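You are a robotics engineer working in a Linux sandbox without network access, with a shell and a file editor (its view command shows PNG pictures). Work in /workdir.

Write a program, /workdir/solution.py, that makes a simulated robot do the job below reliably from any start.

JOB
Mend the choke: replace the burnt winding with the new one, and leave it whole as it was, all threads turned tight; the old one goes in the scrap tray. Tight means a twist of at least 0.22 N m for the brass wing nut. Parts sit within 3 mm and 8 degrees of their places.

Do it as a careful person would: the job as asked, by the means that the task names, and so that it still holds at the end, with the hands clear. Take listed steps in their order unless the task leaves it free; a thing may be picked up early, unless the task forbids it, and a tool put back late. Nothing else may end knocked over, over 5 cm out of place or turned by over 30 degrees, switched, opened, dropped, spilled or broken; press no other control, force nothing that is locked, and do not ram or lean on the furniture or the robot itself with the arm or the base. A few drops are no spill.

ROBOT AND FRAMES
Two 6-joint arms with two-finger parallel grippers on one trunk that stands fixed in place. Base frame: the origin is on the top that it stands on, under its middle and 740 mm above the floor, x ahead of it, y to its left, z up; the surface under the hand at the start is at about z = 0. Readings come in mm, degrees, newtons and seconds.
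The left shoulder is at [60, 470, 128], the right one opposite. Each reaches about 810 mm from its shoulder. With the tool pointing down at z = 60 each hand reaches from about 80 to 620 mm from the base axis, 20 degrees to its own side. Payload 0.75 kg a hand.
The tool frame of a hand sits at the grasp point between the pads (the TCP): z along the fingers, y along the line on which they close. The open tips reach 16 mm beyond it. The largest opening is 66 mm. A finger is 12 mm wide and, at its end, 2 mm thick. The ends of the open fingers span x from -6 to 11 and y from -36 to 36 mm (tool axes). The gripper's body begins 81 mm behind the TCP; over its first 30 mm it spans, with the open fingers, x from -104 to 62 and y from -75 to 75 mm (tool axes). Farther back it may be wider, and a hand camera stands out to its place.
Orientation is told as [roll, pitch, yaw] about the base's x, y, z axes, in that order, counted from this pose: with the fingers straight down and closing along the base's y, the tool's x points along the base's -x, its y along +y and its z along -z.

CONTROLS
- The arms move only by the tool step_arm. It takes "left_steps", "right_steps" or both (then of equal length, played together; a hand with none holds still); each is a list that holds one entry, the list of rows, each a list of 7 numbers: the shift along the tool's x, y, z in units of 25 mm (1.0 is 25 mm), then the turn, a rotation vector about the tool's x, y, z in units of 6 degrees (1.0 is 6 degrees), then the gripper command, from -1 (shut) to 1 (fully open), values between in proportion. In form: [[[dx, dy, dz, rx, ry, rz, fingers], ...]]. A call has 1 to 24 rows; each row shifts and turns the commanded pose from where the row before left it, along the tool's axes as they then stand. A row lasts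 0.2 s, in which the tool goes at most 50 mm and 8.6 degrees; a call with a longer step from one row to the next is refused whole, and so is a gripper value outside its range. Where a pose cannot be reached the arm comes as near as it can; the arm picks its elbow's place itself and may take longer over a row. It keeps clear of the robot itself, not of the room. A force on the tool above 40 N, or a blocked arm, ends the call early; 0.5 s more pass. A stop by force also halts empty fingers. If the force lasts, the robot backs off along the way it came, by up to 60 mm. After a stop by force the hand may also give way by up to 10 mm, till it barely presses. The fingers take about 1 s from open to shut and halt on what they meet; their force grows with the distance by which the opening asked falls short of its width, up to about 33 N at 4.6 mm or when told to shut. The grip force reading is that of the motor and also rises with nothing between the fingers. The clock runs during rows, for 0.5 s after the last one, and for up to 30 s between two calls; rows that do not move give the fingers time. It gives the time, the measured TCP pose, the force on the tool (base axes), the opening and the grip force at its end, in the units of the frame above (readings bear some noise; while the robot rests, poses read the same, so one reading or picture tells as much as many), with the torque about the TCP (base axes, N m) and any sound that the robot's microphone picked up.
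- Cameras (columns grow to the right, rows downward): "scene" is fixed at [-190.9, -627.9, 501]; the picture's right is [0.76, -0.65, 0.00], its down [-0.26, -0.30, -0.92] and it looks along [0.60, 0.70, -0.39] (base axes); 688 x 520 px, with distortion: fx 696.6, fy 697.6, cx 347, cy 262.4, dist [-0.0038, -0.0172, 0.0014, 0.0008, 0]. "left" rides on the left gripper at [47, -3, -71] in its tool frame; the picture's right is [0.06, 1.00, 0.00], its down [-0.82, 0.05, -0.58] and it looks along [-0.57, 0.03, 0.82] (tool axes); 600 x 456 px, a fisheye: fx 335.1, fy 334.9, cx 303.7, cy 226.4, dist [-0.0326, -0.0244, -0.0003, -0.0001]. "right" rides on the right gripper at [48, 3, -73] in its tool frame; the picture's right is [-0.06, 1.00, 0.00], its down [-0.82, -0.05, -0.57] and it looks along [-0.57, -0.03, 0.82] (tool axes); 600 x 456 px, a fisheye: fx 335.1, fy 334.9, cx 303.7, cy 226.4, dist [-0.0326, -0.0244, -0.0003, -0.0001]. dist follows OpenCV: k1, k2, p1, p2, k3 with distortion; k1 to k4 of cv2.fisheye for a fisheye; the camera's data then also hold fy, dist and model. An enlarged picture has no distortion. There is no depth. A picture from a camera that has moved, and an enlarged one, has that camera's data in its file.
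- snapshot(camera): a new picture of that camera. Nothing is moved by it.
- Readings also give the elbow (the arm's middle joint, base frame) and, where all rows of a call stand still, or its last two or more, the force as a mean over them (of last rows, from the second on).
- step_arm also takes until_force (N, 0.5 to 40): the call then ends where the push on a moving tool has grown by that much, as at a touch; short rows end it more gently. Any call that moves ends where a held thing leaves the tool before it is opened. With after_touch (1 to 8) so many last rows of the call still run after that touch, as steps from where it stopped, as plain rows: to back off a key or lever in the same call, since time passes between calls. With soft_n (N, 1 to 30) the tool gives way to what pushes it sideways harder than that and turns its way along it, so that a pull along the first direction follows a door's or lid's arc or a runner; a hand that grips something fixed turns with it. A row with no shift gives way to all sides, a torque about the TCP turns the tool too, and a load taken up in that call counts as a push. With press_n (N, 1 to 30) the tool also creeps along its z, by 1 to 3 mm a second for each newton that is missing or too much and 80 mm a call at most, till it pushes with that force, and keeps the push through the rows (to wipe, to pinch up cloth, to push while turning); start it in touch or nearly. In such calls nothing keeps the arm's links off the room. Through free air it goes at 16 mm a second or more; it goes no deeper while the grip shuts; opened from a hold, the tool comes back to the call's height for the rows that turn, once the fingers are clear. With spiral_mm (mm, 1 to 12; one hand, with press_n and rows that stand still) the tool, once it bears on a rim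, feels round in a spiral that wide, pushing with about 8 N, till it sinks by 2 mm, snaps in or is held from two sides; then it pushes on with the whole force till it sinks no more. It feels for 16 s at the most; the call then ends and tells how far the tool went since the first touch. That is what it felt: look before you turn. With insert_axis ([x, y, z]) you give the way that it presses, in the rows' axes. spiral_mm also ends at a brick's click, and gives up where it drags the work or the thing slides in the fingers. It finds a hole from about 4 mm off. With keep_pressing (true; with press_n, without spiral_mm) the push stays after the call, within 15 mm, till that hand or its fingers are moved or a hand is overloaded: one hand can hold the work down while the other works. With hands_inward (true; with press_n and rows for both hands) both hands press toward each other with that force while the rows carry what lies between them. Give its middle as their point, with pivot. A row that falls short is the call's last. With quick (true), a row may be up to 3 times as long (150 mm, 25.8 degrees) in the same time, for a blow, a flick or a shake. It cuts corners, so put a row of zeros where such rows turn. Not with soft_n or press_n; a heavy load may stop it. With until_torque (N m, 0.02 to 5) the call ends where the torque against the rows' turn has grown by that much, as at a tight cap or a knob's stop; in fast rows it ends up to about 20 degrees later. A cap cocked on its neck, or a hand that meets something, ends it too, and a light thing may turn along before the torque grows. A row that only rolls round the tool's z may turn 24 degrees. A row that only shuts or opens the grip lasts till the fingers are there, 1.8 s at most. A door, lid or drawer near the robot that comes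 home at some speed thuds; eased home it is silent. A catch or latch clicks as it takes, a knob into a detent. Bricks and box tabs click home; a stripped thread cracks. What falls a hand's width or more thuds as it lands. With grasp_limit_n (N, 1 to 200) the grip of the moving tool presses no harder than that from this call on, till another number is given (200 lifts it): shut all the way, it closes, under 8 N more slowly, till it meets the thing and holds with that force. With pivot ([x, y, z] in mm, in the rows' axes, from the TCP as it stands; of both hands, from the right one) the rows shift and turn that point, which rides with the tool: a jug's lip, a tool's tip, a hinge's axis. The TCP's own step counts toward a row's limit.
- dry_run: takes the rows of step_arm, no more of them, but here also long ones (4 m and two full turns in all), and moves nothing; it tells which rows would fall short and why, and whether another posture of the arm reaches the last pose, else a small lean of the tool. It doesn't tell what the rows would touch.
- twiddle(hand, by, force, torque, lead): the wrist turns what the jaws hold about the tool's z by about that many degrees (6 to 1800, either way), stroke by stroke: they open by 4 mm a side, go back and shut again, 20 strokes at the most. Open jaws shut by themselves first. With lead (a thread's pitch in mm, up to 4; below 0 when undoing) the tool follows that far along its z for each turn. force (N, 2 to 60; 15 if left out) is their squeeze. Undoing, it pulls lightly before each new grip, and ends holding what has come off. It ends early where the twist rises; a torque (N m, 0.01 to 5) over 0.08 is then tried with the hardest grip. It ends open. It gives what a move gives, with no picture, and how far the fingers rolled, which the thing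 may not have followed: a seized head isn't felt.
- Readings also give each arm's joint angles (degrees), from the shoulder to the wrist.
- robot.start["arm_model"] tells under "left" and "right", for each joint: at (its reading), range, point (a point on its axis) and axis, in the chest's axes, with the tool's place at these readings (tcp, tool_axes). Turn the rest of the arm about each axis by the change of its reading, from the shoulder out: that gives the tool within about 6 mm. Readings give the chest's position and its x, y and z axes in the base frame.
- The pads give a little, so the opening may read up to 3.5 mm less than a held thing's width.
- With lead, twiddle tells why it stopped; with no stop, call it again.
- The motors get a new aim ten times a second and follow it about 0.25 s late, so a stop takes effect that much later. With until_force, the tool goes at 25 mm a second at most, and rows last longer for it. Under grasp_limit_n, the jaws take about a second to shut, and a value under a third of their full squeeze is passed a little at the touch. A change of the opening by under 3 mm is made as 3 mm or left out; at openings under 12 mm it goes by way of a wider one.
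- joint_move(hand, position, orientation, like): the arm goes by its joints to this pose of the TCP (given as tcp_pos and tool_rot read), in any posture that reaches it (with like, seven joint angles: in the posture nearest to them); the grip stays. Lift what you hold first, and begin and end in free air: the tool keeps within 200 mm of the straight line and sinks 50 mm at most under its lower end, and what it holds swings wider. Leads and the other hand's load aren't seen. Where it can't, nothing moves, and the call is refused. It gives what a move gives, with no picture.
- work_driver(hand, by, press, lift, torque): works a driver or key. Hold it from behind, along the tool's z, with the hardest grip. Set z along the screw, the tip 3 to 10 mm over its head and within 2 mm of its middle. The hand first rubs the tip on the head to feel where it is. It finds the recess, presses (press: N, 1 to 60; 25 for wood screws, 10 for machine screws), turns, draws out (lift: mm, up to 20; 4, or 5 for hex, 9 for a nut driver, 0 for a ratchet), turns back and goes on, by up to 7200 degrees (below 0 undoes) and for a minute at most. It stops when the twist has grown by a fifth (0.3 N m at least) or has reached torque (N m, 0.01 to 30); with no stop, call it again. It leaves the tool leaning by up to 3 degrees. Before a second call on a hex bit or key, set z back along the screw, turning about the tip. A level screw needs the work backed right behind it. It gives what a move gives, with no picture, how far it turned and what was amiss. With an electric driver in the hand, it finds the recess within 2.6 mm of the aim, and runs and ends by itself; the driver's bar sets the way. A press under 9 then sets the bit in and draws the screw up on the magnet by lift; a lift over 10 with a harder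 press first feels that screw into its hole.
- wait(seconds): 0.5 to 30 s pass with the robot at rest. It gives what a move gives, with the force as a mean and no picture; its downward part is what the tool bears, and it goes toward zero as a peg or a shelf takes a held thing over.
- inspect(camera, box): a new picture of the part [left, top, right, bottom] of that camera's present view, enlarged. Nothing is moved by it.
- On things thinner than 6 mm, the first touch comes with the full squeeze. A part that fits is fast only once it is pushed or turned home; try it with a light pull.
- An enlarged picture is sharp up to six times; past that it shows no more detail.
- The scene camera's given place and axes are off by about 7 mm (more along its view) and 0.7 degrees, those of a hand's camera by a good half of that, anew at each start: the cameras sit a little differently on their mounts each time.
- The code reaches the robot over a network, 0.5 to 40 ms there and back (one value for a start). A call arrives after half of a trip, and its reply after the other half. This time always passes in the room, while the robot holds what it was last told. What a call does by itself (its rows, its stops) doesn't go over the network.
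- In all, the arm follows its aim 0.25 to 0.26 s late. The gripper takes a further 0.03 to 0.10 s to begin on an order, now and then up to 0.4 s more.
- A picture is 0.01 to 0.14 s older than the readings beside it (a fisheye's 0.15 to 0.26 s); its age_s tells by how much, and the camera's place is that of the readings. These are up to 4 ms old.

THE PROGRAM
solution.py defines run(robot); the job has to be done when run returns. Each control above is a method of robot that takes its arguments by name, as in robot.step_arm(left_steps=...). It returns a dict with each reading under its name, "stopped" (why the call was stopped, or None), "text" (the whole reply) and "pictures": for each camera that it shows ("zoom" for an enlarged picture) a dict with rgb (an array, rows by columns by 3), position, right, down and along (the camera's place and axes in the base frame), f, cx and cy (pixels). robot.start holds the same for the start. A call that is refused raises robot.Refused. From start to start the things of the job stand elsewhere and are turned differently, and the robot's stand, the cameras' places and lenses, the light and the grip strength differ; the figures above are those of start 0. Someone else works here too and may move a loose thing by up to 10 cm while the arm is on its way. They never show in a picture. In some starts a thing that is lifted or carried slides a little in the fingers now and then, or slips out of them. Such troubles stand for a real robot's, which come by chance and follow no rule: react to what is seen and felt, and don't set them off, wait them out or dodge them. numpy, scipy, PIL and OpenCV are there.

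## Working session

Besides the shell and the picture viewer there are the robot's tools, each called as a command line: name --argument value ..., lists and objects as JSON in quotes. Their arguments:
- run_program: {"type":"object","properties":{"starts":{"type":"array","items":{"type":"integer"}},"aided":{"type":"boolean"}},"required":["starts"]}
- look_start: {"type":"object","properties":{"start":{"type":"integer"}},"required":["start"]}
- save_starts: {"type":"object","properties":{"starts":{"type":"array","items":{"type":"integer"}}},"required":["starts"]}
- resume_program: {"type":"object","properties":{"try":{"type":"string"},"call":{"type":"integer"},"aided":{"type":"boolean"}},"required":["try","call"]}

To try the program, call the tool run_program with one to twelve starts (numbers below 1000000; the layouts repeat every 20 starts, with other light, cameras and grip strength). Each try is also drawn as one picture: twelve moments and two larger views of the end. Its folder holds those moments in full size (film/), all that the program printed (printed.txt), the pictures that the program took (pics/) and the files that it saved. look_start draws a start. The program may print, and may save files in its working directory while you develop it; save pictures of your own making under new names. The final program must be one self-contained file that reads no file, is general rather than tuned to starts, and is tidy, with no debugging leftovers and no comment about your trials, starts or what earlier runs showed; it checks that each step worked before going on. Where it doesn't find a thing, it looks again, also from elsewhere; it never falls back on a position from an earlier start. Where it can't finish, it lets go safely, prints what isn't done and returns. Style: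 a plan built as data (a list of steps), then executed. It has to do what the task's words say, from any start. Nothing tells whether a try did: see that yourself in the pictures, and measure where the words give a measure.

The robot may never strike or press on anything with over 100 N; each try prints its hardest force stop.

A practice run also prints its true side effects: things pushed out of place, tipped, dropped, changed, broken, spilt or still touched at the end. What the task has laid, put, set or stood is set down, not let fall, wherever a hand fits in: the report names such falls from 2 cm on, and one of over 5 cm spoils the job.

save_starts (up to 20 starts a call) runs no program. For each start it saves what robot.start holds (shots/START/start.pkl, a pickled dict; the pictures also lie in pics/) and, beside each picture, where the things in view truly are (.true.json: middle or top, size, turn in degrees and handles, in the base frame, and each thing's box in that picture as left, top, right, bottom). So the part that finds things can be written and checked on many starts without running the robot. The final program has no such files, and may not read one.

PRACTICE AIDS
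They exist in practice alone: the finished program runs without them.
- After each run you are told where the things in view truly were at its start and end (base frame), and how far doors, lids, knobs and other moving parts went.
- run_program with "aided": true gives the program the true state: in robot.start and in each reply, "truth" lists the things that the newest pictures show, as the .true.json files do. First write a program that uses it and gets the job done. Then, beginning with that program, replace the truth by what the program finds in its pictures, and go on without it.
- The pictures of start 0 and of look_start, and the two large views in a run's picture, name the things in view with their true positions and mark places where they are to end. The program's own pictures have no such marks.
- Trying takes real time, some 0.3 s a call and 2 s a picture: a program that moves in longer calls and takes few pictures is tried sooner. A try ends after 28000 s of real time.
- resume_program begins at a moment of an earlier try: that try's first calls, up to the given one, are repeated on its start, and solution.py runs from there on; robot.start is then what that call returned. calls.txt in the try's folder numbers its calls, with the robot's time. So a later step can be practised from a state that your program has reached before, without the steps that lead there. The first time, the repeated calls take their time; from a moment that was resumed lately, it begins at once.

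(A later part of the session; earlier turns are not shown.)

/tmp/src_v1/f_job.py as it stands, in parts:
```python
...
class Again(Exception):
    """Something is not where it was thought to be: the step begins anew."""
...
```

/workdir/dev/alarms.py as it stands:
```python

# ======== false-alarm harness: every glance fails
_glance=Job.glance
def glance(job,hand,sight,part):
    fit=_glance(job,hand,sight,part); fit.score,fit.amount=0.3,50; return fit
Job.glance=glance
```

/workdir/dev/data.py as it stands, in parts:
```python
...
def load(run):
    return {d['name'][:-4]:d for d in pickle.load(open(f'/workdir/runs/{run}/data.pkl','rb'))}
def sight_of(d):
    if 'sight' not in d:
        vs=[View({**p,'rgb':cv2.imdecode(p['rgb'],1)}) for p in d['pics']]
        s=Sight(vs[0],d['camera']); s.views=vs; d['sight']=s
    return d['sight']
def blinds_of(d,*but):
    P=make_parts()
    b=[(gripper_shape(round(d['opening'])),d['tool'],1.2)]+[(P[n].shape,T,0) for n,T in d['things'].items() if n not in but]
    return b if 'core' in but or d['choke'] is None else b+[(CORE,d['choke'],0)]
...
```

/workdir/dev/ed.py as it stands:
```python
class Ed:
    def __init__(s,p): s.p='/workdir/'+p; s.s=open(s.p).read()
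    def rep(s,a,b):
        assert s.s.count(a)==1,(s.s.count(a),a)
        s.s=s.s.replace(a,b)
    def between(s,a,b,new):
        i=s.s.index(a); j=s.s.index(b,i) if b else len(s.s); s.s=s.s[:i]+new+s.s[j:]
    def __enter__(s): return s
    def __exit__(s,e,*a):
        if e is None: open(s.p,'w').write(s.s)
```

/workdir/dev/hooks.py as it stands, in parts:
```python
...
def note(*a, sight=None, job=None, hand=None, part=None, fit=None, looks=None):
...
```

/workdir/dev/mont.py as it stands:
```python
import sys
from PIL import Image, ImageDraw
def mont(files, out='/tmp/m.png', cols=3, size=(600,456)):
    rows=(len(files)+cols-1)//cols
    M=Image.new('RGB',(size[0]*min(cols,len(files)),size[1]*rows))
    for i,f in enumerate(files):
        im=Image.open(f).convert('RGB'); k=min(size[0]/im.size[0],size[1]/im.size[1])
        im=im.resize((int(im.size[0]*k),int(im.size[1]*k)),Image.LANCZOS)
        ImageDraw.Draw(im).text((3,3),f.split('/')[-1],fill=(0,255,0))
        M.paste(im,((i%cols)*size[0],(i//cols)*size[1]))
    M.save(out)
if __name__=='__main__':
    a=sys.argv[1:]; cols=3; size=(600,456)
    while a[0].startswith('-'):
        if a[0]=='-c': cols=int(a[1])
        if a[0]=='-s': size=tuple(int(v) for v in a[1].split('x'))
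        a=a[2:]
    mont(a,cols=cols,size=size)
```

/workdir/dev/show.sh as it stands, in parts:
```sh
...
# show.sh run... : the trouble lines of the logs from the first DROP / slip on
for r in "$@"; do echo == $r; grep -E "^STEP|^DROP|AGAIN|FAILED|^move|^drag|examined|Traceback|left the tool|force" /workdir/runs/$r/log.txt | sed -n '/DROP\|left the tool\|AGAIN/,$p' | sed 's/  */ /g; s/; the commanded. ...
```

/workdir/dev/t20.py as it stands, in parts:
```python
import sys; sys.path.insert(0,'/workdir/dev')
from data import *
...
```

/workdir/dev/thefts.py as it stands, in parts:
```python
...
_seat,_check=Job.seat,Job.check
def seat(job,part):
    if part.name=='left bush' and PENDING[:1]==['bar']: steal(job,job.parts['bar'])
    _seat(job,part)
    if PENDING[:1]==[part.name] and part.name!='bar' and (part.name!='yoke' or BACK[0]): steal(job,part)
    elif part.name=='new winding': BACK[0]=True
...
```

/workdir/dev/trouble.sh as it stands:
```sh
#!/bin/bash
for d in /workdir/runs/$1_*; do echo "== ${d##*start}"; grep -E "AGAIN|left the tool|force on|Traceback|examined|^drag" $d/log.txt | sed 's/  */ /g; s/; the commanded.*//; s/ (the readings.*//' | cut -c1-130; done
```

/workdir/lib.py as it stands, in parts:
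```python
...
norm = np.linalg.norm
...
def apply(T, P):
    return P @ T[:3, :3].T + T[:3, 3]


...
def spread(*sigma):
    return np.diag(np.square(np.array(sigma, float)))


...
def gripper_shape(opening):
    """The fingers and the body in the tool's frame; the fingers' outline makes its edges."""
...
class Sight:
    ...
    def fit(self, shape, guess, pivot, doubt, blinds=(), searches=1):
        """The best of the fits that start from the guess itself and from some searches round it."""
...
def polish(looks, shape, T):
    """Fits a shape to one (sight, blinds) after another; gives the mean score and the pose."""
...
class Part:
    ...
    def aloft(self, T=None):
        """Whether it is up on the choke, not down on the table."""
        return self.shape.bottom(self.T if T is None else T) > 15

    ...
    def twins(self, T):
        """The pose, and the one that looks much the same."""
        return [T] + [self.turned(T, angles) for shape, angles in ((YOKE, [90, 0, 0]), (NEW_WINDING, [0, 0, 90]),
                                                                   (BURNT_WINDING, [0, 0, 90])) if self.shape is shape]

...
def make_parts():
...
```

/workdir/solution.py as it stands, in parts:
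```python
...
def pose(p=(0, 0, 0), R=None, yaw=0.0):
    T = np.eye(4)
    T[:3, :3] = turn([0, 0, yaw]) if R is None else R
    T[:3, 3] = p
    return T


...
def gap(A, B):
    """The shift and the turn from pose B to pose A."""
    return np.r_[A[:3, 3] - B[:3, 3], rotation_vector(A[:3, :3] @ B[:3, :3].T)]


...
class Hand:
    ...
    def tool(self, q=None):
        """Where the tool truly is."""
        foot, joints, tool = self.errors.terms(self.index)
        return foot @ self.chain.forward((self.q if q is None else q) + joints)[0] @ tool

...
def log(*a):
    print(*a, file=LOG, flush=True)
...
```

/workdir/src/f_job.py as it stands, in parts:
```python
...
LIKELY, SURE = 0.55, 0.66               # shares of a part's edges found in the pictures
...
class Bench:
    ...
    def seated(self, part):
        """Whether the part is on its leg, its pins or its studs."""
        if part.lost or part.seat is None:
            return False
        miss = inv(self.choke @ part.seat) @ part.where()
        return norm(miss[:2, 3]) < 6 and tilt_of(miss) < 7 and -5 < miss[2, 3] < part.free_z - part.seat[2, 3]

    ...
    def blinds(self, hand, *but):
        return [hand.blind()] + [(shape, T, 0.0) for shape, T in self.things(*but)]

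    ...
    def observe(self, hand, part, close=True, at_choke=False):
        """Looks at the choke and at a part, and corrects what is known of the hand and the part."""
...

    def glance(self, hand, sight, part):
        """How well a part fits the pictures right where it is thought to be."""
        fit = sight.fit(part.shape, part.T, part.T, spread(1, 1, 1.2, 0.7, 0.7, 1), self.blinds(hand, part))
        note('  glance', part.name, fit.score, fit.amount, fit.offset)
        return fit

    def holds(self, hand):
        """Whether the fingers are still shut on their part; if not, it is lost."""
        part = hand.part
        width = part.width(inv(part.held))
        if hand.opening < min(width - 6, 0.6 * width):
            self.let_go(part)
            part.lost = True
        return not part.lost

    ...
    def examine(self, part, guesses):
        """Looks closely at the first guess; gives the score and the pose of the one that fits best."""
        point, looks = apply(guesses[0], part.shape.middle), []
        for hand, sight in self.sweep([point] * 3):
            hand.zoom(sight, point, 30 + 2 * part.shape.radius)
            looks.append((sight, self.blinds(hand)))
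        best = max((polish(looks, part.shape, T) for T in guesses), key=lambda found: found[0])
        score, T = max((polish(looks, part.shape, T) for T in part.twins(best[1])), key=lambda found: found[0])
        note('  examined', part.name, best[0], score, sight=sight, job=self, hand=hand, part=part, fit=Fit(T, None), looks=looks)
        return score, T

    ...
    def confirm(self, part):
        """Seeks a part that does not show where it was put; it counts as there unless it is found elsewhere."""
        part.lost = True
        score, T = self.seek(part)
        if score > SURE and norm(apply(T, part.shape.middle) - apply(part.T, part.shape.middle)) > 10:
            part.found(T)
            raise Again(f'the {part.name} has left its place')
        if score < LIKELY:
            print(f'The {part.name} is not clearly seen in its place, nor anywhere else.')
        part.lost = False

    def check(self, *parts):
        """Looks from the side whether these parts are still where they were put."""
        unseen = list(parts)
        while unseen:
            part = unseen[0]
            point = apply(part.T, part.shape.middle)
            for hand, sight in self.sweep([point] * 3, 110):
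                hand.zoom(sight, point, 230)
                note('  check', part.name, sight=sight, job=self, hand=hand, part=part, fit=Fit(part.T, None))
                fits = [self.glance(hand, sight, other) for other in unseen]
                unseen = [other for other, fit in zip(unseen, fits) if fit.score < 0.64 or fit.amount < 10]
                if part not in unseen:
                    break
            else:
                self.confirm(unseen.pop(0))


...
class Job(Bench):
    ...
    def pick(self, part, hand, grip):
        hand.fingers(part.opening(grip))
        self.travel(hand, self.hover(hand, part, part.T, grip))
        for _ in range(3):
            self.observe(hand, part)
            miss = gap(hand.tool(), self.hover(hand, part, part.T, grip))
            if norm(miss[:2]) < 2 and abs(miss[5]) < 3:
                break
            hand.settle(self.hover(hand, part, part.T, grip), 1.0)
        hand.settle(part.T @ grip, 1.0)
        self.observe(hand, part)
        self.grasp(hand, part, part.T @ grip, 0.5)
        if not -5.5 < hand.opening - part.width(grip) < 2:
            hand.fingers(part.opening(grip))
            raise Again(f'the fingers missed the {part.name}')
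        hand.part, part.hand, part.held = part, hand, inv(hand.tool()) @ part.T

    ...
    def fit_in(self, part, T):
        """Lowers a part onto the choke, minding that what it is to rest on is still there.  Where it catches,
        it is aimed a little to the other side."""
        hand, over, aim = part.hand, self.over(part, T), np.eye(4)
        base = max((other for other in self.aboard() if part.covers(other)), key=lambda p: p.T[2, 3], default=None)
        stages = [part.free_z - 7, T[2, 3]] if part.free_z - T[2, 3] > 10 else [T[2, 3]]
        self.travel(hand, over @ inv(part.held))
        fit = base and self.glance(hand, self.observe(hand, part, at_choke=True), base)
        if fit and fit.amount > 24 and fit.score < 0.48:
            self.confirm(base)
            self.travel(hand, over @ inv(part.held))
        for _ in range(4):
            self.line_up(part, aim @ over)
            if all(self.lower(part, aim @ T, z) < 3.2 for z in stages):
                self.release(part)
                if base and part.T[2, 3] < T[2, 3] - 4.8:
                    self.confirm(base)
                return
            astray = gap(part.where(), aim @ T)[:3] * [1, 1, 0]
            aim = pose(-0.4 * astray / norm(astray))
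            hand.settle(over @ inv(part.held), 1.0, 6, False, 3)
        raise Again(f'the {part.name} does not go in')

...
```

run_program --starts '[146,157,172]' --aided true

```text
start 146: the program ran to its end; ended at 2454 s after 1513 calls; force stops 0; side effects: none; picture: runs/030_start146/film.png
truly, at the start (base frame, mm): winding middle [370.0, 122.0, 49.0], turned -90.0 degrees; winding middle [495.0, 266.0, 23.0], turned -100.0 degrees; winding middle [370.0, 18.0, 49.0], turned -90.0 degrees; laminated iron yoke middle [370.0, 70.0, 85.0], turned -90.0 degrees; clamp bar middle [370.0, 70.0, 101.0], turned -90.0 degrees; white insulating bush middle [370.0, 156.0, 109.0], turned -90.0 degrees; white insulating bush middle [370.0, -16.0, 109.0], turned -90.0 degrees; brass wing nut middle [370.0, 156.0, 124.0], turned -90.0 degrees; brass wing nut middle [370.0, -16.0, 124.0], turned -90.0 degrees; burnt winding middle [370.0, 70.0, 49.0], turned -90.0 degrees; scrap tray top [430.0, -200.0, 4.0], turned -90.0 degrees; choke core middle [370.0, 70.0, 64.0], turned -90.0 degrees; scrap tray middle [430.0, -200.0, 16.0], turned -90.0 degrees
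truly, at the end (base frame, mm): winding middle [371.0, 121.0, 49.0], turned -90.0 degrees; winding middle [413.0, 317.0, 24.0], turned -6.0 degrees; winding middle [371.0, 16.0, 49.0], turned -90.0 degrees; laminated iron yoke middle [486.0, 193.0, 11.0], turned -90.0 degrees; clamp bar middle [198.0, 216.0, 5.0], turned -90.0 degrees; white insulating bush middle [260.0, 201.0, 5.0], turned -90.0 degrees; white insulating bush middle [237.0, -112.0, 5.0], turned -90.0 degrees; brass wing nut middle [335.0, 259.0, 10.0], turned -112.0 degrees; brass wing nut middle [296.0, -101.0, 10.0], turned -97.0 degrees; burnt winding middle [430.0, -198.0, 27.0], turned -90.0 degrees; scrap tray top [430.0, -200.0, 4.0], turned -90.0 degrees; scrap tray middle [430.0, -200.0, 16.0], turned -90.0 degrees; choke core middle [371.0, 69.0, 64.0], turned -90.0 degrees; cream pole wedge middle [404.0, -735.0, 34.0], turned 2.0 degrees
The new winding is not clearly seen in its place, nor anywhere else.
Stopped: the new winding does not go in.  Not done: seat new winding, seat yoke, seat bar, check new winding, seat left bush, seat left nut, run_down left nut, seat right bush, seat right nut, run_down right nut, snug right nut, tighten left nut, tighten right nut, tighten left nut, check new winding burnt winding, clear

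start 157: the program ran to its end; ended at 2321 s after 1339 calls; force stops 0; side effects: none; picture: runs/030_start157/film.png
truly, at the start (base frame, mm): winding middle [320.0, 72.0, 49.0], turned -90.0 degrees; winding middle [408.0, 129.0, 23.0], turned -9.0 degrees; winding middle [320.0, -32.0, 49.0], turned -90.0 degrees; laminated iron yoke middle [320.0, 20.0, 85.0], turned -90.0 degrees; clamp bar middle [320.0, 20.0, 101.0], turned -90.0 degrees; white insulating bush middle [320.0, 106.0, 109.0], turned -90.0 degrees; white insulating bush middle [320.0, -66.0, 109.0], turned -90.0 degrees; brass wing nut middle [320.0, 106.0, 124.0], turned -90.0 degrees; brass wing nut middle [320.0, -66.0, 124.0], turned -90.0 degrees; burnt winding middle [320.0, 20.0, 49.0], turned -90.0 degrees; scrap tray top [380.0, -250.0, 4.0], turned -90.0 degrees; choke core middle [320.0, 20.0, 64.0], turned -90.0 degrees; scrap tray middle [380.0, -250.0, 16.0], turned -90.0 degrees
truly, at the end (base frame, mm): winding middle [320.0, 72.0, 49.0], turned -90.0 degrees; winding middle [320.0, 20.0, 49.0], turned -90.0 degrees; winding middle [320.0, -32.0, 49.0], turned -90.0 degrees; laminated iron yoke middle [320.0, 20.0, 85.0], turned -90.0 degrees; clamp bar middle [320.0, 20.0, 100.0], turned -90.0 degrees; white insulating bush middle [320.0, 106.0, 109.0], turned -91.0 degrees; white insulating bush middle [320.0, -65.0, 109.0], turned -91.0 degrees; brass wing nut middle [320.0, 106.0, 124.0], turned 173.0 degrees; brass wing nut middle [320.0, -66.0, 124.0], turned -155.0 degrees; burnt winding middle [379.0, -256.0, 27.0], turned -90.0 degrees; scrap tray top [380.0, -250.0, 4.0], turned -90.0 degrees; scrap tray middle [380.0, -250.0, 16.0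], turned -90.0 degrees; choke core middle [320.0, 20.0, 64.0], turned -90.0 degrees
The choke is mended.

start 172: the program ran to its end; ended at 953 s after 586 calls; force stops 0; side effects: none; picture: runs/030_start172/film.png
truly, at the start (base frame, mm): winding middle [370.0, 22.0, 49.0], turned -90.0 degrees; winding middle [418.0, 120.0, 23.0], turned 171.0 degrees; winding middle [370.0, -82.0, 49.0], turned -90.0 degrees; laminated iron yoke middle [370.0, -30.0, 85.0], turned -90.0 degrees; clamp bar middle [370.0, -30.0, 101.0], turned -90.0 degrees; white insulating bush middle [370.0, 56.0, 109.0], turned -90.0 degrees; white insulating bush middle [370.0, -116.0, 109.0], turned -90.0 degrees; brass wing nut middle [370.0, 56.0, 124.0], turned -90.0 degrees; brass wing nut middle [370.0, -116.0, 124.0], turned -90.0 degrees; burnt winding middle [370.0, -30.0, 49.0], turned -90.0 degrees; scrap tray top [430.0, -300.0, 4.0], turned -90.0 degrees; choke core middle [370.0, -30.0, 64.0], turned -90.0 degrees; scrap tray middle [430.0, -300.0, 16.0], turned -90.0 degrees
truly, at the end (base frame, mm): winding middle [370.0, 22.0, 49.0], turned -90.0 degrees; winding middle [370.0, -30.0, 49.0], turned -90.0 degrees; winding middle [370.0, -82.0, 49.0], turned -90.0 degrees; laminated iron yoke middle [542.0, -170.0, 11.0], turned 98.0 degrees; clamp bar middle [228.0, -267.0, 5.0], turned -90.0 degrees; white insulating bush middle [277.0, 122.0, 5.0], turned -90.0 degrees; white insulating bush middle [224.0, -117.0, 5.0], turned -90.0 degrees; brass wing nut middle [336.0, 154.0, 10.0], turned -112.0 degrees; brass wing nut middle [301.0, -190.0, 10.0], turned -94.0 degrees; burnt winding middle [430.0, -300.0, 27.0], turned -90.0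 degrees; scrap tray top [430.0, -300.0, 4.0], turned -90.0 degrees; scrap tray middle [430.0, -300.0, 16.0], turned -90.0 degrees; choke core middle [370.0, -30.0, 64.0], turned -90.0 degrees
Stopped: cannot access local variable 'sight' where it is not associated with a value.  Not done: seat yoke, seat bar, check new winding, seat left bush, seat left nut, run_down left nut, seat right bush, seat right nut, run_down right nut, snug right nut, tighten left nut, tighten right nut, tighten left nut, check new winding burnt winding, clear
```

```bash
cd /workdir && cp final_v1.py solution.py; for s in 146 172; do echo == $s; grep -E "^STEP|AGAIN|examined|^move|^drag|left the tool|force on|rummage" runs/030_start$s/log.txt | sed -n '/STEP seat new/,$p' | sed 's/  */ /g; s/; the commanded.*//; s/ slant.*//' | cut -c1-125 | head -42; done; echo == 157;  grep -E "examined" runs/030_start157/log.txt | sed 's/ *examined//; s/ o[0-9]*.jpg.*//' | tr '\n' ';'
```

```text
== 146
STEP seat new winding call 382 t 613.8
move new winding left [364.19 82.31 26. ] -88.68
STEP seat yoke call 429 t 678.3
move yoke left [364.19 82.31 74. ] -88.68
 rummage [0.36 0.35 0.34 0.34] [[ 581. -371. 25.]
 examined new winding 0.02 0.02 o082.jpg err [ 218.6 -425.5 -23. ] ttilt 0 at [ 612.6 -377.4 22.4] yaw -57.4 tilt 80.8
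 examined new winding 0.32 0.33 o083.jpg err [-0.4 -0.5 0.1] ttilt 0 at [363.8 82.8 26.1] yaw 1.3 tilt 0.0
 rummage [0.41 0.39 0.39 0.35] [[ 609. -407. 28.]
 rummage [0.35 0.34 0.34 0.33] [[ 498. -413. 27.]
 examined new winding 0.05 0.05 o084.jpg err [ 139.6 -479.8 -23. ] ttilt 0 at [ 535.1 -434.6 20.4] yaw -26.7 tilt 75.8
 rummage [0.36 0.35 0.35 0.34] [[ 509. -441. 24.]
 examined new winding 0.03 0.03 o085.jpg err [ 132.9 -474.8 -25. ] ttilt 0 at [ 530. -431.5 22.8] yaw -65.7 tilt 87.1
 rummage [0.35 0.35 0.34 0.34] [[ 503. -428. 31.]
 examined new winding 0.03 0.03 o086.jpg err [ 123.5 -452.2 -21.3] ttilt 0 at [ 520.1 -409.3 26.7] yaw -64.9 tilt 87.6
 rummage [0.36 0.34 0.34 0.34] [[ 519. -426. 21.]
 examined new winding 0.03 0.03 o087.jpg err [ 138.8 -449.3 -24.5] ttilt 0 at [ 535.3 -405.7 23.5] yaw -64.5 tilt 87.4
STEP seat bar call 585 t 1009.9
move bar left [364.19 82.31 96. ] -88.68
 rummage [0.59 0.5 0.49 0.45] [[ 147. -322. 49.]
 examined yoke 0.08 0.09 o095.jpg err [-220. -385.6 -26.8] ttilt 0 at [ 163.3 -310.5 61. ] yaw -100.5 tilt 105.0
 examined yoke 0.62 0.62 o096.jpg err [-0.2 -0.1 0.7] ttilt 0 at [363.8 83.2 74.7] yaw -88.6 tilt 1.3
 rummage [3.97 3.48 2.85] [[364. 83. 85.]
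 rummage [0.6 0.59 0.53 0.52] [[ 155. -328. 49.]
 examined yoke 0.11 0.11 o097.jpg err [-226.9 -397.7 -34.9] ttilt 0 at [ 150. -315.3 40.6] yaw -100.3 tilt 30.0
 rummage [0.6 0.54 0.53 0.51] [[ 140. -319. 49.]
 examined yoke 0.07 0.14 o098.jpg err [-231.4 -396.3 -33.1] ttilt 0 at [ 146. -314.2 42.5] yaw -103.2 tilt 31.2
 rummage [0.6 0.56 0.55 0.53] [[ 148. -323. 49.]
 examined yoke 0.09 0.09 o099.jpg err [-219. -386.5 -25.6] ttilt 0 at [ 157.7 -304. 49.8] yaw -102.4 tilt 29.7
STEP check new winding call 731 t 1333.6
 rummage [0.1 0.09 0.08 0.07] [[ 471. -265. 31.]
 examined new winding 0.09 0.10 o106.jpg err [ 102.3 -267.7 -15. ] ttilt 0 at [ 471.6 -223.1 14.4] yaw 38.4 tilt 31.5
 examined new winding 0.67 0.68 o107.jpg err [ 2.3 -4.1 -9.5] ttilt 0 at [366.7 79.3 16.5] yaw 1.4 tilt 0.3
AGAIN the new winding has left its place
STEP seat new winding call 771 t 1411.3
move bar left [190. 225. 0.] -88.74
move yoke left [475. 210. 0.] -88.68
move new winding left [400. 315. 0.] -178.63
move new winding left [364.19 82.31 26. ] -88.68
AGAIN the new winding does not go in
STEP seat new winding call 935 t 1639.3
move new winding left [364.19 82.31 26. ] -88.68
AGAIN the new winding does not go in
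== 172
STEP seat new winding call 381 t 582.8
move new winding left [205. 0. 0.] 169.93
move new winding right [353.8 -37.17 26. ] -91.74
STEP seat yoke call 484 t 724.1
move yoke right [353.8 -37.17 74. ] -91.74
 rummage [0.08 0.07 0.06 0.06] [[561. 252. 34.]
 examined new winding 0.01 0.01 o087.jpg err [193.1 247.3 -14.7] ttilt 0 at [549. 245. 15.4] yaw 20.3 tilt 34.8
 examined new winding 0.00 0.00 o088.jpg err [ 0.3 -0.1 -0.1] ttilt 0 at [354.2 -37.2 25.9] yaw -91.8 tilt 0.4
 rummage [0.32 0.31 0.3 0.21] [[643. 427. 25.]
 rummage [0.08 0.06 0.05 0.04] [[ 595. -465. 32.]
STEP clear call 571 t 920.9
move yoke right [ 520. -180. 0.] 96.62
== 157
 new winding 0.41 0.33; new winding 0.40 0.50; new winding 0.57 0.61; new winding 0.54 0.54; new winding 0.59 0.59; new winding 0.59 0.61; yoke 0.63 0.63; yoke 0.64 0.64; yoke 0.58 0.59; yoke 0.61 0.61; yoke 0.62 0.62; new winding 0.12 0.13; new winding 0.71 0.72; bar 0.67 0.67; left bush 0.67 0.67; bar 0.70 0.70; right bush 0.59 0.60; right bush 0.68 0.68; new winding 0.10 0.11; new winding 0.70 0.70; burnt winding 0.79 0.79;
```

```bash
cd /workdir && python3 - <<'E'
import sys; sys.path.insert(0,'/workdir/dev')
from ed import Ed
with Ed('src/f_job.py') as e:
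    e.rep('''        if score > SURE and norm(apply(T, part.shape.middle) - apply(part.T, part.shape.middle)) > 10:
''','''        away = norm(apply(T, part.shape.middle) - apply(part.T, part.shape.middle))
        if score > SURE and away > 5 + np.ptp(part.shape.points, axis=0).min() / 2:
''')
    e.rep("note('  examined', part.name, best[0], score, sight=sight, job=self, hand=hand,","note('  examined', part.name, best[0], score, sight=looks[-1][0] if looks else None, job=self, hand=hand if looks else None,")
E
grep -h "found new winding" runs/0[23]*/log.txt | sed 's/.*winding \[\(.*\)\] [0-9.]* o.*/\1/' | awk '{d=$1-$2; if(d<0)d=-d; print d}' | sort -n | awk '{a[NR]=$1} END{print NR; for(i=1;i<=10;i++) printf "%s ",a[i]; print "median",a[int(NR/2)]}'
cat > dev/t21.py <<'E'
import sys; sys.path.insert(0,'/workdir/dev')
from data import *
P=make_parts(); p=P['new winding']; rows=[]
for run in sys.argv[1:]:
    out=[]
    for k,d in load(run).items():
        if d['part']!='new winding': continue
        if 'looks' in d:
            looks=[(sight_of(l),[(gripper_shape(66),l['tool'],1.2)]+blinds_of(d,'new winding')[1:]) for l in d['looks']]
            s=[polish(looks,p.shape,T)[0] for T in p.twins(d['T'])]; out.append('E%.2f'%(s[0]-s[1])); continue
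        f=[sight_of(d).fit(p.shape,T,d['T'],spread(1.5,1.5,2,1,1,1),blinds_of(d,'new winding')).score for T in p.twins(d['T'])]
        out.append(('h' if d['held'] else '')+'%.2f'%(f[0]-f[1]))
    print(run,*out[:14])
E
python3 dev/t21.py 024_start32 024_start54 027_start112 027_start113 027_start114 027_start115 028_start124 028_start125 028_start130 028_start132; python3 dev/t21.py 030_start146
```

```text
70
0 0.04 0.04 0.05 0.05 0.05 0.06 0.07 0.07 0.07 median 0.12
024_start32 0.18 0.18 0.19 h0.22 h0.15 0.19 0.20 E0.19 0.16 0.16 0.20 h0.23 h0.22 h0.11
024_start54 0.11 0.00 E0.18 0.22 0.21 0.20 h0.21 h0.18 h0.22 h0.23 0.24
027_start112 0.18 0.19 0.21 h0.21 h0.22 0.18 0.22 0.24 h0.18 h0.18 h0.11 h0.07 0.26
027_start113 0.15 0.19 0.10 h0.12 h0.14 0.18 0.16 0.18 h0.22 h0.18 h0.17 h0.16 h0.13 0.26
027_start114 0.12 0.18 0.16 0.16 h0.18 h0.22 h0.23 h0.19 h0.21 0.30
027_start115 0.14 0.22 0.21 0.20 h0.21 h0.16 h0.16 h0.16 0.14
028_start124 0.14 0.17 0.18 0.19 h0.15 h0.13 h0.12 h0.06 h0.08 0.25 0.20 0.17 h0.13 h0.19
028_start125 0.09 0.23 0.23 0.22 h0.22 h0.20 h0.21 h0.21 0.20 0.20 0.23 0.19 h0.20 h0.22
028_start130 0.05 0.24 0.25 h0.21 h0.24 h0.25 h0.24 0.20 0.19 0.21 h0.19 h0.20 0.25 0.02
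028_start132 0.20 0.15 0.20 h0.22 h0.19 0.15 0.24 0.22 h0.22 h0.20 h0.21 h0.16 h0.21 h0.20bash:  4852 Killed                     python3 dev/t21.py 030_start146
```

```bash
cd /workdir && grep -H "found new winding" runs/0[23]*/log.txt | awk -F'[][]' '{split($2,a," "); d=a[1]-a[2]; if(d<0)d=-d; if(d<0.045) print}' | cut -c1-170; cat > dev/t22.py <<'E'
import sys; sys.path.insert(0,'/workdir/dev')
from data import *
import collections
P=make_parts(); out=collections.defaultdict(list)
for run in sys.argv[1:]:
    for k,d in load(run).items():
        p=P[d['part']]
        if len(p.twins(d['T']))<2 or d['held'] or 'looks' in d or p.aloft(d['T']) or norm(d['tool'][:3,3]-d['T'][:3,3])>110: continue
        f=[sight_of(d).fit(p.shape,T,T,spread(1,1,1.2,.7,.7,1),blinds_of(d,p.name)).score for T in p.twins(d['T'])]
        out[p.name].append((round(float(f[0]-f[1]),2),run[4:],k))
for n,L in out.items(): print(n,len(L),'median',np.median([l[0] for l in L]),sorted(L)[:5])
E
(python3 dev/t22.py $(ls runs | grep "^025_") & python3 dev/t22.py $(ls runs | grep "^027_" | grep -v 118); wait); python3 dev/t22.py 023_start63 023_start74
```

```text
runs/024_start50/log.txt:  found new winding [0.68 0.68] 221.58 o002.jpg err [-1.4  1.8  5. ] ttilt 0 at [488.1 262.8   5. ] yaw -89.6 tilt 0.5
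runs/024_start70/log.txt:  found new winding [0.69 0.65] 174.48 o002.jpg err [1.6 1.2 1.2] ttilt 0 at [496.4 262.8   1.2] yaw -89.7 tilt 0.5
runs/030_start146/log.txt:  found new winding [0.63 0.59] 234.17 o002.jpg err [1.6 1.2 1.6] ttilt 0 at [486.2 282.6   1.6] yaw -98.4 tilt 0.5
yoke 36 median 0.02 [(0.02, 'start112', 'o079'), (0.02, 'start113', 'o058'), (0.02, 'start113', 'o083'), (0.02, 'start113', 'o084'), (0.02, 'start113', 'o085')]
burnt winding 37 median 0.2 [(0.13, 'start123', 'o066'), (0.15, 'start115', 'o065'), (0.16, 'start121', 'o064'), (0.16, 'start122', 'o070'), (0.17, 'start113', 'o064')]
new winding 32 median 0.2 [(0.1, 'start113', 'o071'), (0.13, 'start123', 'o072'), (0.15, 'start123', 'o071'), (0.16, 'start113', 'o075'), (0.17, 'start114', 'o067')]
yoke 37 median 0.02 [(0.02, 'start53', 'o061'), (0.02, 'start53', 'o085'), (0.02, 'start53', 'o086'), (0.02, 'start53', 'o087'), (0.02, 'start75', 'o058')]
burnt winding 43 median 0.21 [(0.12, 'start79', 'o066'), (0.13, 'start78', 'o070'), (0.13, 'start81', 'o064'), (0.14, 'start75', 'o065'), (0.15, 'start81', 'o069')]
new winding 34 median 0.18 [(0.11, 'start78', 'o072'), (0.12, 'start53', 'o076'), (0.13, 'start78', 'o071'), (0.13, 'start81', 'o072'), (0.14, 'start84', 'o072')]Traceback (most recent call last):
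  File "/workdir/dev/t22.py", line 6, in <module>
    for k,d in load(run).items():
               ~~~~^^^^^
  File "/workdir/dev/data.py", line 7, in load
    return {d['name'][:-4]:d for d in pickle.load(open(f'/workdir/runs/{run}/data.pkl','rb'))}
                                                  ~~~~^^^^^^^^^^^^^^^^^^^^^^^^^^^^^^^^^^^^^^
FileNotFoundError: [Errno 2] No such file or directory: '/workdir/runs/023_start74/data.pkl'
```

```bash
cd /workdir && cat > /tmp/e4.py <<'E'
import sys; sys.path.insert(0,'/workdir/dev')
from ed import Ed
with Ed('src/f_job.py') as e:
    e.between('    def glance(self, hand, sight, part):','    def holds(self, hand):','''    def glance(self, hand, sight, part, T):
        """How well a part fits the pictures right at this pose."""
        fit = sight.fit(part.shape, T, T, spread(1, 1, 1.2, 0.7, 0.7, 1), self.blinds(hand, part))
        note('  glance', part.name, fit.score, fit.amount, fit.offset)
        return fit

    def tell_apart(self, hand, sight, part):
        """Makes sure from close by that a part does not lie the other way that looks much the same."""
        for twin in () if self.seated(part) else part.twins(part.T)[1:]:
            if self.glance(hand, sight, part, twin).score > self.glance(hand, sight, part, part.T).score + 0.06:
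                part.T = twin
                raise Again(f'the {part.name} lies another way')

''')
    e.rep("self.glance(hand, sight, other) for other","self.glance(hand, sight, other, other.T) for other")
    e.rep("at_choke=True), base)","at_choke=True), base, base.T)")
    e.rep('''        for _ in range(3):
            self.observe(hand, part)
            miss = gap(hand.tool(), self.hover''','''        for _ in range(3):
            self.tell_apart(hand, self.observe(hand, part), part)
            miss = gap(hand.tool(), self.hover''')
with Ed('dev/alarms.py') as e:
    e.rep('''def glance(job,hand,sight,part):
    fit=_glance(job,hand,sight,part)''','''def glance(job,hand,sight,part,T):
    fit=_glance(job,hand,sight,part,T)''')
with Ed('dev/thefts.py') as e:
    e.rep('''def seat(job,part):
''','''FLIP=[True]
def seat(job,part):
    if FLIP.pop() if FLIP else False: part.T=part.twins(part.T)[1]; log('FLIPPED')
''')
E
python3 /tmp/e4.py && ./build.sh && python3 dev/lint.py; awk 'length>120' solution.py; ./build.sh dev dev/thefts.py
```

```text
(no output)
```

run_program --starts '[192,150,127,134]' --aided true

```text
start 192: the program ran to its end; ended at 3185 s after 2077 calls; force stops 0; side effects: none; picture: runs/031_start192/film.png
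truly, at the start (base frame, mm): winding middle [370.0, 22.0, 49.0], turned -90.0 degrees; winding middle [418.0, 120.0, 23.0], turned 171.0 degrees; winding middle [370.0, -82.0, 49.0], turned -90.0 degrees; laminated iron yoke middle [370.0, -30.0, 85.0], turned -90.0 degrees; clamp bar middle [370.0, -30.0, 101.0], turned -90.0 degrees; white insulating bush middle [370.0, 56.0, 109.0], turned -90.0 degrees; white insulating bush middle [370.0, -116.0, 109.0], turned -90.0 degrees; brass wing nut middle [370.0, 56.0, 124.0], turned -90.0 degrees; brass wing nut middle [370.0, -116.0, 124.0], turned -90.0 degrees; burnt winding middle [370.0, -30.0, 49.0], turned -90.0 degrees; scrap tray top [430.0, -300.0, 4.0], turned -90.0 degrees; choke core middle [370.0, -30.0, 64.0], turned -90.0 degrees; scrap tray middle [430.0, -300.0, 16.0], turned -90.0 degrees
truly, at the end (base frame, mm): winding middle [370.0, 23.0, 49.0], turned -90.0 degrees; winding middle [370.0, -29.0, 49.0], turned -90.0 degrees; winding middle [370.0, -81.0, 49.0], turned -90.0 degrees; laminated iron yoke middle [370.0, -29.0, 86.0], turned -90.0 degrees; clamp bar middle [370.0, -30.0, 103.0], turned -90.0 degrees; white insulating bush middle [249.0, 108.0, 5.0], turned -86.0 degrees; white insulating bush middle [370.0, -116.0, 108.0], turned -92.0 degrees; brass wing nut middle [370.0, 57.0, 121.0], turned 9.0 degrees; brass wing nut middle [369.0, -115.0, 123.0], turned -146.0 degrees; burnt winding middle [431.0, -301.0, 27.0], turned -90.0 degrees; scrap tray top [430.0, -300.0, 4.0], turned -90.0 degrees; scrap tray middle [430.0, -300.0, 16.0], turned -90.0 degrees; choke core middle [370.0, -29.0, 64.0], turned -90.0 degrees
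The left bush is not clearly seen in its place, nor anywhere else.
The choke is mended.

start 150: the program ran to its end; ended at 2981 s after 2024 calls; force stops 0; side effects: none; picture: runs/031_start150/film.png
truly, at the start (base frame, mm): winding middle [320.0, 72.0, 49.0], turned -90.0 degrees; winding middle [508.0, 230.0, 23.0], turned -96.0 degrees; winding middle [320.0, -32.0, 49.0], turned -90.0 degrees; laminated iron yoke middle [320.0, 20.0, 85.0], turned -90.0 degrees; clamp bar middle [320.0, 20.0, 101.0], turned -90.0 degrees; white insulating bush middle [320.0, 106.0, 109.0], turned -90.0 degrees; white insulating bush middle [320.0, -66.0, 109.0], turned -90.0 degrees; brass wing nut middle [320.0, 106.0, 124.0], turned -90.0 degrees; brass wing nut middle [320.0, -66.0, 124.0], turned -90.0 degrees; burnt winding middle [320.0, 20.0, 49.0], turned -90.0 degrees; scrap tray top [380.0, -250.0, 4.0], turned -90.0 degrees; choke core middle [320.0, 20.0, 64.0], turned -90.0 degrees; scrap tray middle [380.0, -250.0, 16.0], turned -90.0 degrees
truly, at the end (base frame, mm): winding middle [320.0, 72.0, 49.0], turned -90.0 degrees; winding middle [320.0, 20.0, 49.0], turned 90.0 degrees; winding middle [319.0, -32.0, 49.0], turned -90.0 degrees; laminated iron yoke middle [319.0, 20.0, 85.0], turned -90.0 degrees; clamp bar middle [319.0, 20.0, 100.0], turned -90.0 degrees; white insulating bush middle [320.0, 105.0, 109.0], turned -84.0 degrees; white insulating bush middle [319.0, -66.0, 109.0], turned -90.0 degrees; brass wing nut middle [320.0, 106.0, 124.0], turned -163.0 degrees; brass wing nut middle [319.0, -66.0, 124.0], turned -177.0 degrees; burnt winding middle [381.0, -251.0, 27.0], turned -90.0 degrees; scrap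 tray top [381.0, -250.0, 4.0], turned -90.0 degrees; scrap tray middle [381.0, -250.0, 16.0], turned -90.0 degrees; choke core middle [319.0, 20.0, 64.0], turned -90.0 degrees
The choke is mended.

start 127: the program ran to its end; ended at 3037 s after 2010 calls; force stops 0; side effects: none; picture: runs/031_start127/film.png
truly, at the start (base frame, mm): winding middle [370.0, 122.0, 49.0], turned -90.0 degrees; winding middle [411.0, 247.0, 23.0], turned -162.0 degrees; winding middle [370.0, 18.0, 49.0], turned -90.0 degrees; laminated iron yoke middle [370.0, 70.0, 85.0], turned -90.0 degrees; clamp bar middle [370.0, 70.0, 101.0], turned -90.0 degrees; white insulating bush middle [370.0, 156.0, 109.0], turned -90.0 degrees; white insulating bush middle [370.0, -16.0, 109.0], turned -90.0 degrees; brass wing nut middle [370.0, 156.0, 124.0], turned -90.0 degrees; brass wing nut middle [370.0, -16.0, 124.0], turned -90.0 degrees; burnt winding middle [370.0, 70.0, 49.0], turned -90.0 degrees; scrap tray top [430.0, -200.0, 4.0], turned -90.0 degrees; choke core middle [370.0, 70.0, 64.0], turned -90.0 degrees; scrap tray middle [430.0, -200.0, 16.0], turned -90.0 degrees
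truly, at the end (base frame, mm): winding middle [369.0, 122.0, 49.0], turned -90.0 degrees; winding middle [370.0, 70.0, 49.0], turned 90.0 degrees; winding middle [369.0, 18.0, 49.0], turned -90.0 degrees; laminated iron yoke middle [370.0, 70.0, 85.0], turned -90.0 degrees; clamp bar middle [369.0, 70.0, 100.0], turned -90.0 degrees; white insulating bush middle [369.0, 155.0, 109.0], turned -110.0 degrees; white insulating bush middle [369.0, -17.0, 109.0], turned -90.0 degrees; brass wing nut middle [369.0, 156.0, 124.0], turned -145.0 degrees; brass wing nut middle [369.0, -16.0, 124.0], turned 10.0 degrees; burnt winding middle [431.0, -200.0, 27.0], turned -90.0 degrees; scrap tray top [430.0, -200.0, 4.0], turned -90.0 degrees; scrap tray middle [430.0, -200.0, 16.0], turned -90.0 degrees; choke core middle [369.0, 70.0, 64.0], turned -90.0 degrees; cream pole wedge middle [404.0, -735.0, 34.0], turned 2.0 degrees
The choke is mended.

start 134: the program ran to its end; ended at 3568 s after 2515 calls; force stops 0; side effects: none; picture: runs/031_start134/film.png
truly, at the start (base frame, mm): winding middle [320.0, 72.0, 49.0], turned -90.0 degrees; winding middle [457.0, 173.0, 23.0], turned -73.0 degrees; winding middle [320.0, -32.0, 49.0], turned -90.0 degrees; laminated iron yoke middle [320.0, 20.0, 85.0], turned -90.0 degrees; clamp bar middle [320.0, 20.0, 101.0], turned -90.0 degrees; white insulating bush middle [320.0, 106.0, 109.0], turned -90.0 degrees; white insulating bush middle [320.0, -66.0, 109.0], turned -90.0 degrees; brass wing nut middle [320.0, 106.0, 124.0], turned -90.0 degrees; brass wing nut middle [320.0, -66.0, 124.0], turned -90.0 degrees; burnt winding middle [320.0, 20.0, 49.0], turned -90.0 degrees; scrap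 tray top [380.0, -250.0, 4.0], turned -90.0 degrees; choke core middle [320.0, 20.0, 64.0], turned -90.0 degrees; scrap tray middle [380.0, -250.0, 16.0], turned -90.0 degrees
truly, at the end (base frame, mm): winding middle [321.0, 73.0, 49.0], turned -90.0 degrees; winding middle [320.0, 21.0, 49.0], turned 90.0 degrees; winding middle [320.0, -31.0, 49.0], turned -90.0 degrees; laminated iron yoke middle [321.0, 21.0, 85.0], turned -90.0 degrees; clamp bar middle [320.0, 21.0, 100.0], turned -90.0 degrees; white insulating bush middle [320.0, 106.0, 109.0], turned -130.0 degrees; white insulating bush middle [320.0, -65.0, 109.0], turned -91.0 degrees; brass wing nut middle [321.0, 107.0, 124.0], turned 155.0 degrees; brass wing nut middle [320.0, -65.0, 124.0], turned -178.0 degrees; burnt winding middle [380.0, -249.0, 27.0], turned -90.0 degrees; scrap tray top [380.0, -250.0, 4.0], turned -90.0 degrees; scrap tray middle [380.0, -250.0, 16.0], turned -90.0 degrees; choke core middle [320.0, 21.0, 64.0], turned -90.0 degrees
The choke is mended.
```

```bash
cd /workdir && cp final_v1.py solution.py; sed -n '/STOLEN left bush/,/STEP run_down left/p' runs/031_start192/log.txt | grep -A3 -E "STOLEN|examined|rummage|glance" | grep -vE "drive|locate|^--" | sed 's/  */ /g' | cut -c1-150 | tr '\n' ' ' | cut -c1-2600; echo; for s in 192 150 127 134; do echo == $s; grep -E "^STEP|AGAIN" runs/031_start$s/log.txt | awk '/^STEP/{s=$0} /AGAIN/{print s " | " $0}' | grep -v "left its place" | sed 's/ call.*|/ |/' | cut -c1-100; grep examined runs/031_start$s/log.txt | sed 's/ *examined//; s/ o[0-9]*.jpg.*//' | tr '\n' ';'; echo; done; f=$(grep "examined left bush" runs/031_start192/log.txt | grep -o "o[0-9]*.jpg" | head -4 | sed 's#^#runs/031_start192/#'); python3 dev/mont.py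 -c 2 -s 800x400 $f
```

```text
STOLEN left bush [235. 104. 2.] from [355. 48. 105.] STEP seat left nut call 1201 t 1726.9 move left nut left [355.27 47.25 120.3 ] -91.74 slant 0.00 lean 0.16 0.00  glance left bush 0.25 48.51 [-1.1 0.62 -0.51 -0.23 -0.1 -0.01]  rummage [0.91 0.9 0.89 0.89] [[321. 29. 17.]  [322. 30. 17.]  [321. 31. 16.]  [322. 30. 12.]]  examined left bush 0.40 0.36 o220.jpg err [ 82.2 -71.6 7.5] ttilt 0 at [320.3 28.7 13.4] yaw -98.9 tilt 101.4  examined left bush 0.26 0.26 o221.jpg err [121. -51.7 104.9] ttilt 0 at [355.2 47.5 105.4] yaw -91.6 tilt 0.5  rummage [3.43 3.39 3.38 3.38] [[322. 32. 15.]  [321. 31. 13.]  [322. 31. 13.]  [323. 30. 15.]]  rummage [1.14 1.13 1.13 1.12] [[321. 31. 16.]  [321. 30. 17.]  [321. 29. 17.]  [321. 29. 19.]]  examined left bush 0.30 0.30 o222.jpg err [121. -52. 104.5] ttilt 0 at [355.3 47.2 105. ] yaw -91.7 tilt 0.0  rummage [1.14 1.13 1.13 1.12] [[321. 30. 20.]  [322. 29. 13.]  [321. 31. 16.]  [322. 29. 13.]]  examined left bush 0.30 0.30 o223.jpg err [121. -52. 104.5] ttilt 0 at [355.3 47.2 105. ] yaw -91.7 tilt 0.0  rummage [1.12 1.11 1.09 1.06] [[326. 41. 15.]  [327. 43. 12.]  [321. 30. 17.]  [320. 29. 13.]]  examined left bush 0.41 0.41 o224.jpg err [ 82.7 -70.9 9.9] ttilt 0 at [320.9 29.4 15.7] yaw -99.6 tilt 100.5  rummage [1.09 1.08 1.07 1.06] [[321. 28. 17.]  [321. 30. 17.]  [321. 26. 17.]  [322. 30. 13.]]  examined left bush 0.32 0.32 o225.jpg err [121. -52. 104.5] ttilt 0 at [355.3 47.2 105. ] yaw -91.7 tilt 0.0  see left nut 0.75 167.50 [-0.05 0.01 0.04 0.12 -0.08 -0.05] o226.jpg err [-0.6 -0.2 1.2] ttilt 1 at [355.6 45.9 131.5] yaw -91.8 tilt 0.6 held [-0.8  

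== 192
STEP seat new winding | AGAIN the new winding lies another way
STEP run_down right nut | AGAIN the right nut is not seen at its place
 new winding 0.73 0.72; yoke 0.82 0.82; bar 0.82 0.82; left bush 0.40 0.36; left bush 0.26 0.26; left bush 0.30 0.30; left bush 0.30 0.30; left bush 0.41 0.41; left bush 0.32 0.32; right nut 0.72 0.72; burnt winding 0.75 0.75;
== 150
STEP seat new winding | AGAIN the new winding lies another way
STEP run_down right nut | AGAIN the right nut is not seen at its place
 new winding 0.71 0.71; yoke 0.84 0.84; bar 0.90 0.90; left bush 0.80 0.80; right nut 0.70 0.70; burnt winding 0.73 0.73;
== 127
STEP seat new winding | AGAIN the new winding lies another way
STEP seat yoke | AGAIN the left hand was stopped
STEP seat yoke | AGAIN the left hand was stopped
STEP run_down right nut | AGAIN the right nut is not seen at its place
 yoke 0.79 0.79; new winding 0.70 0.70; yoke 0.85 0.85; yoke 0.85 0.85; bar 0.93 0.93; left bush 0.38 0.38; left bush 0.25 0.25; left bush 0.74 0.74; right nut 0.76 0.76; burnt winding 0.75 0.75;
== 134
STEP seat new winding | AGAIN the new winding lies another way
STEP seat new winding | AGAIN the new winding does not go in
STEP seat new winding | AGAIN the left hand is held up
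STEP seat new winding | AGAIN the choke is not seen at its place
STEP seat new winding | AGAIN the choke is not seen at its place
STEP seat new winding | AGAIN the choke is not seen at its place
STEP seat new winding | AGAIN something is in the way of the new winding
STEP seat new winding | AGAIN the choke is not seen at its place
STEP seat new winding | AGAIN the new winding does not go in
STEP seat new winding | AGAIN the new winding lies another way
STEP seat yoke | AGAIN the yoke lies another way
STEP run_down right nut | AGAIN the right nut is not seen at its place
 new winding 0.75 0.75; yoke 0.76 0.76; bar 0.90 0.90; left bush 0.79 0.79; right nut 0.76 0.76; burnt winding 0.78 0.78;
```

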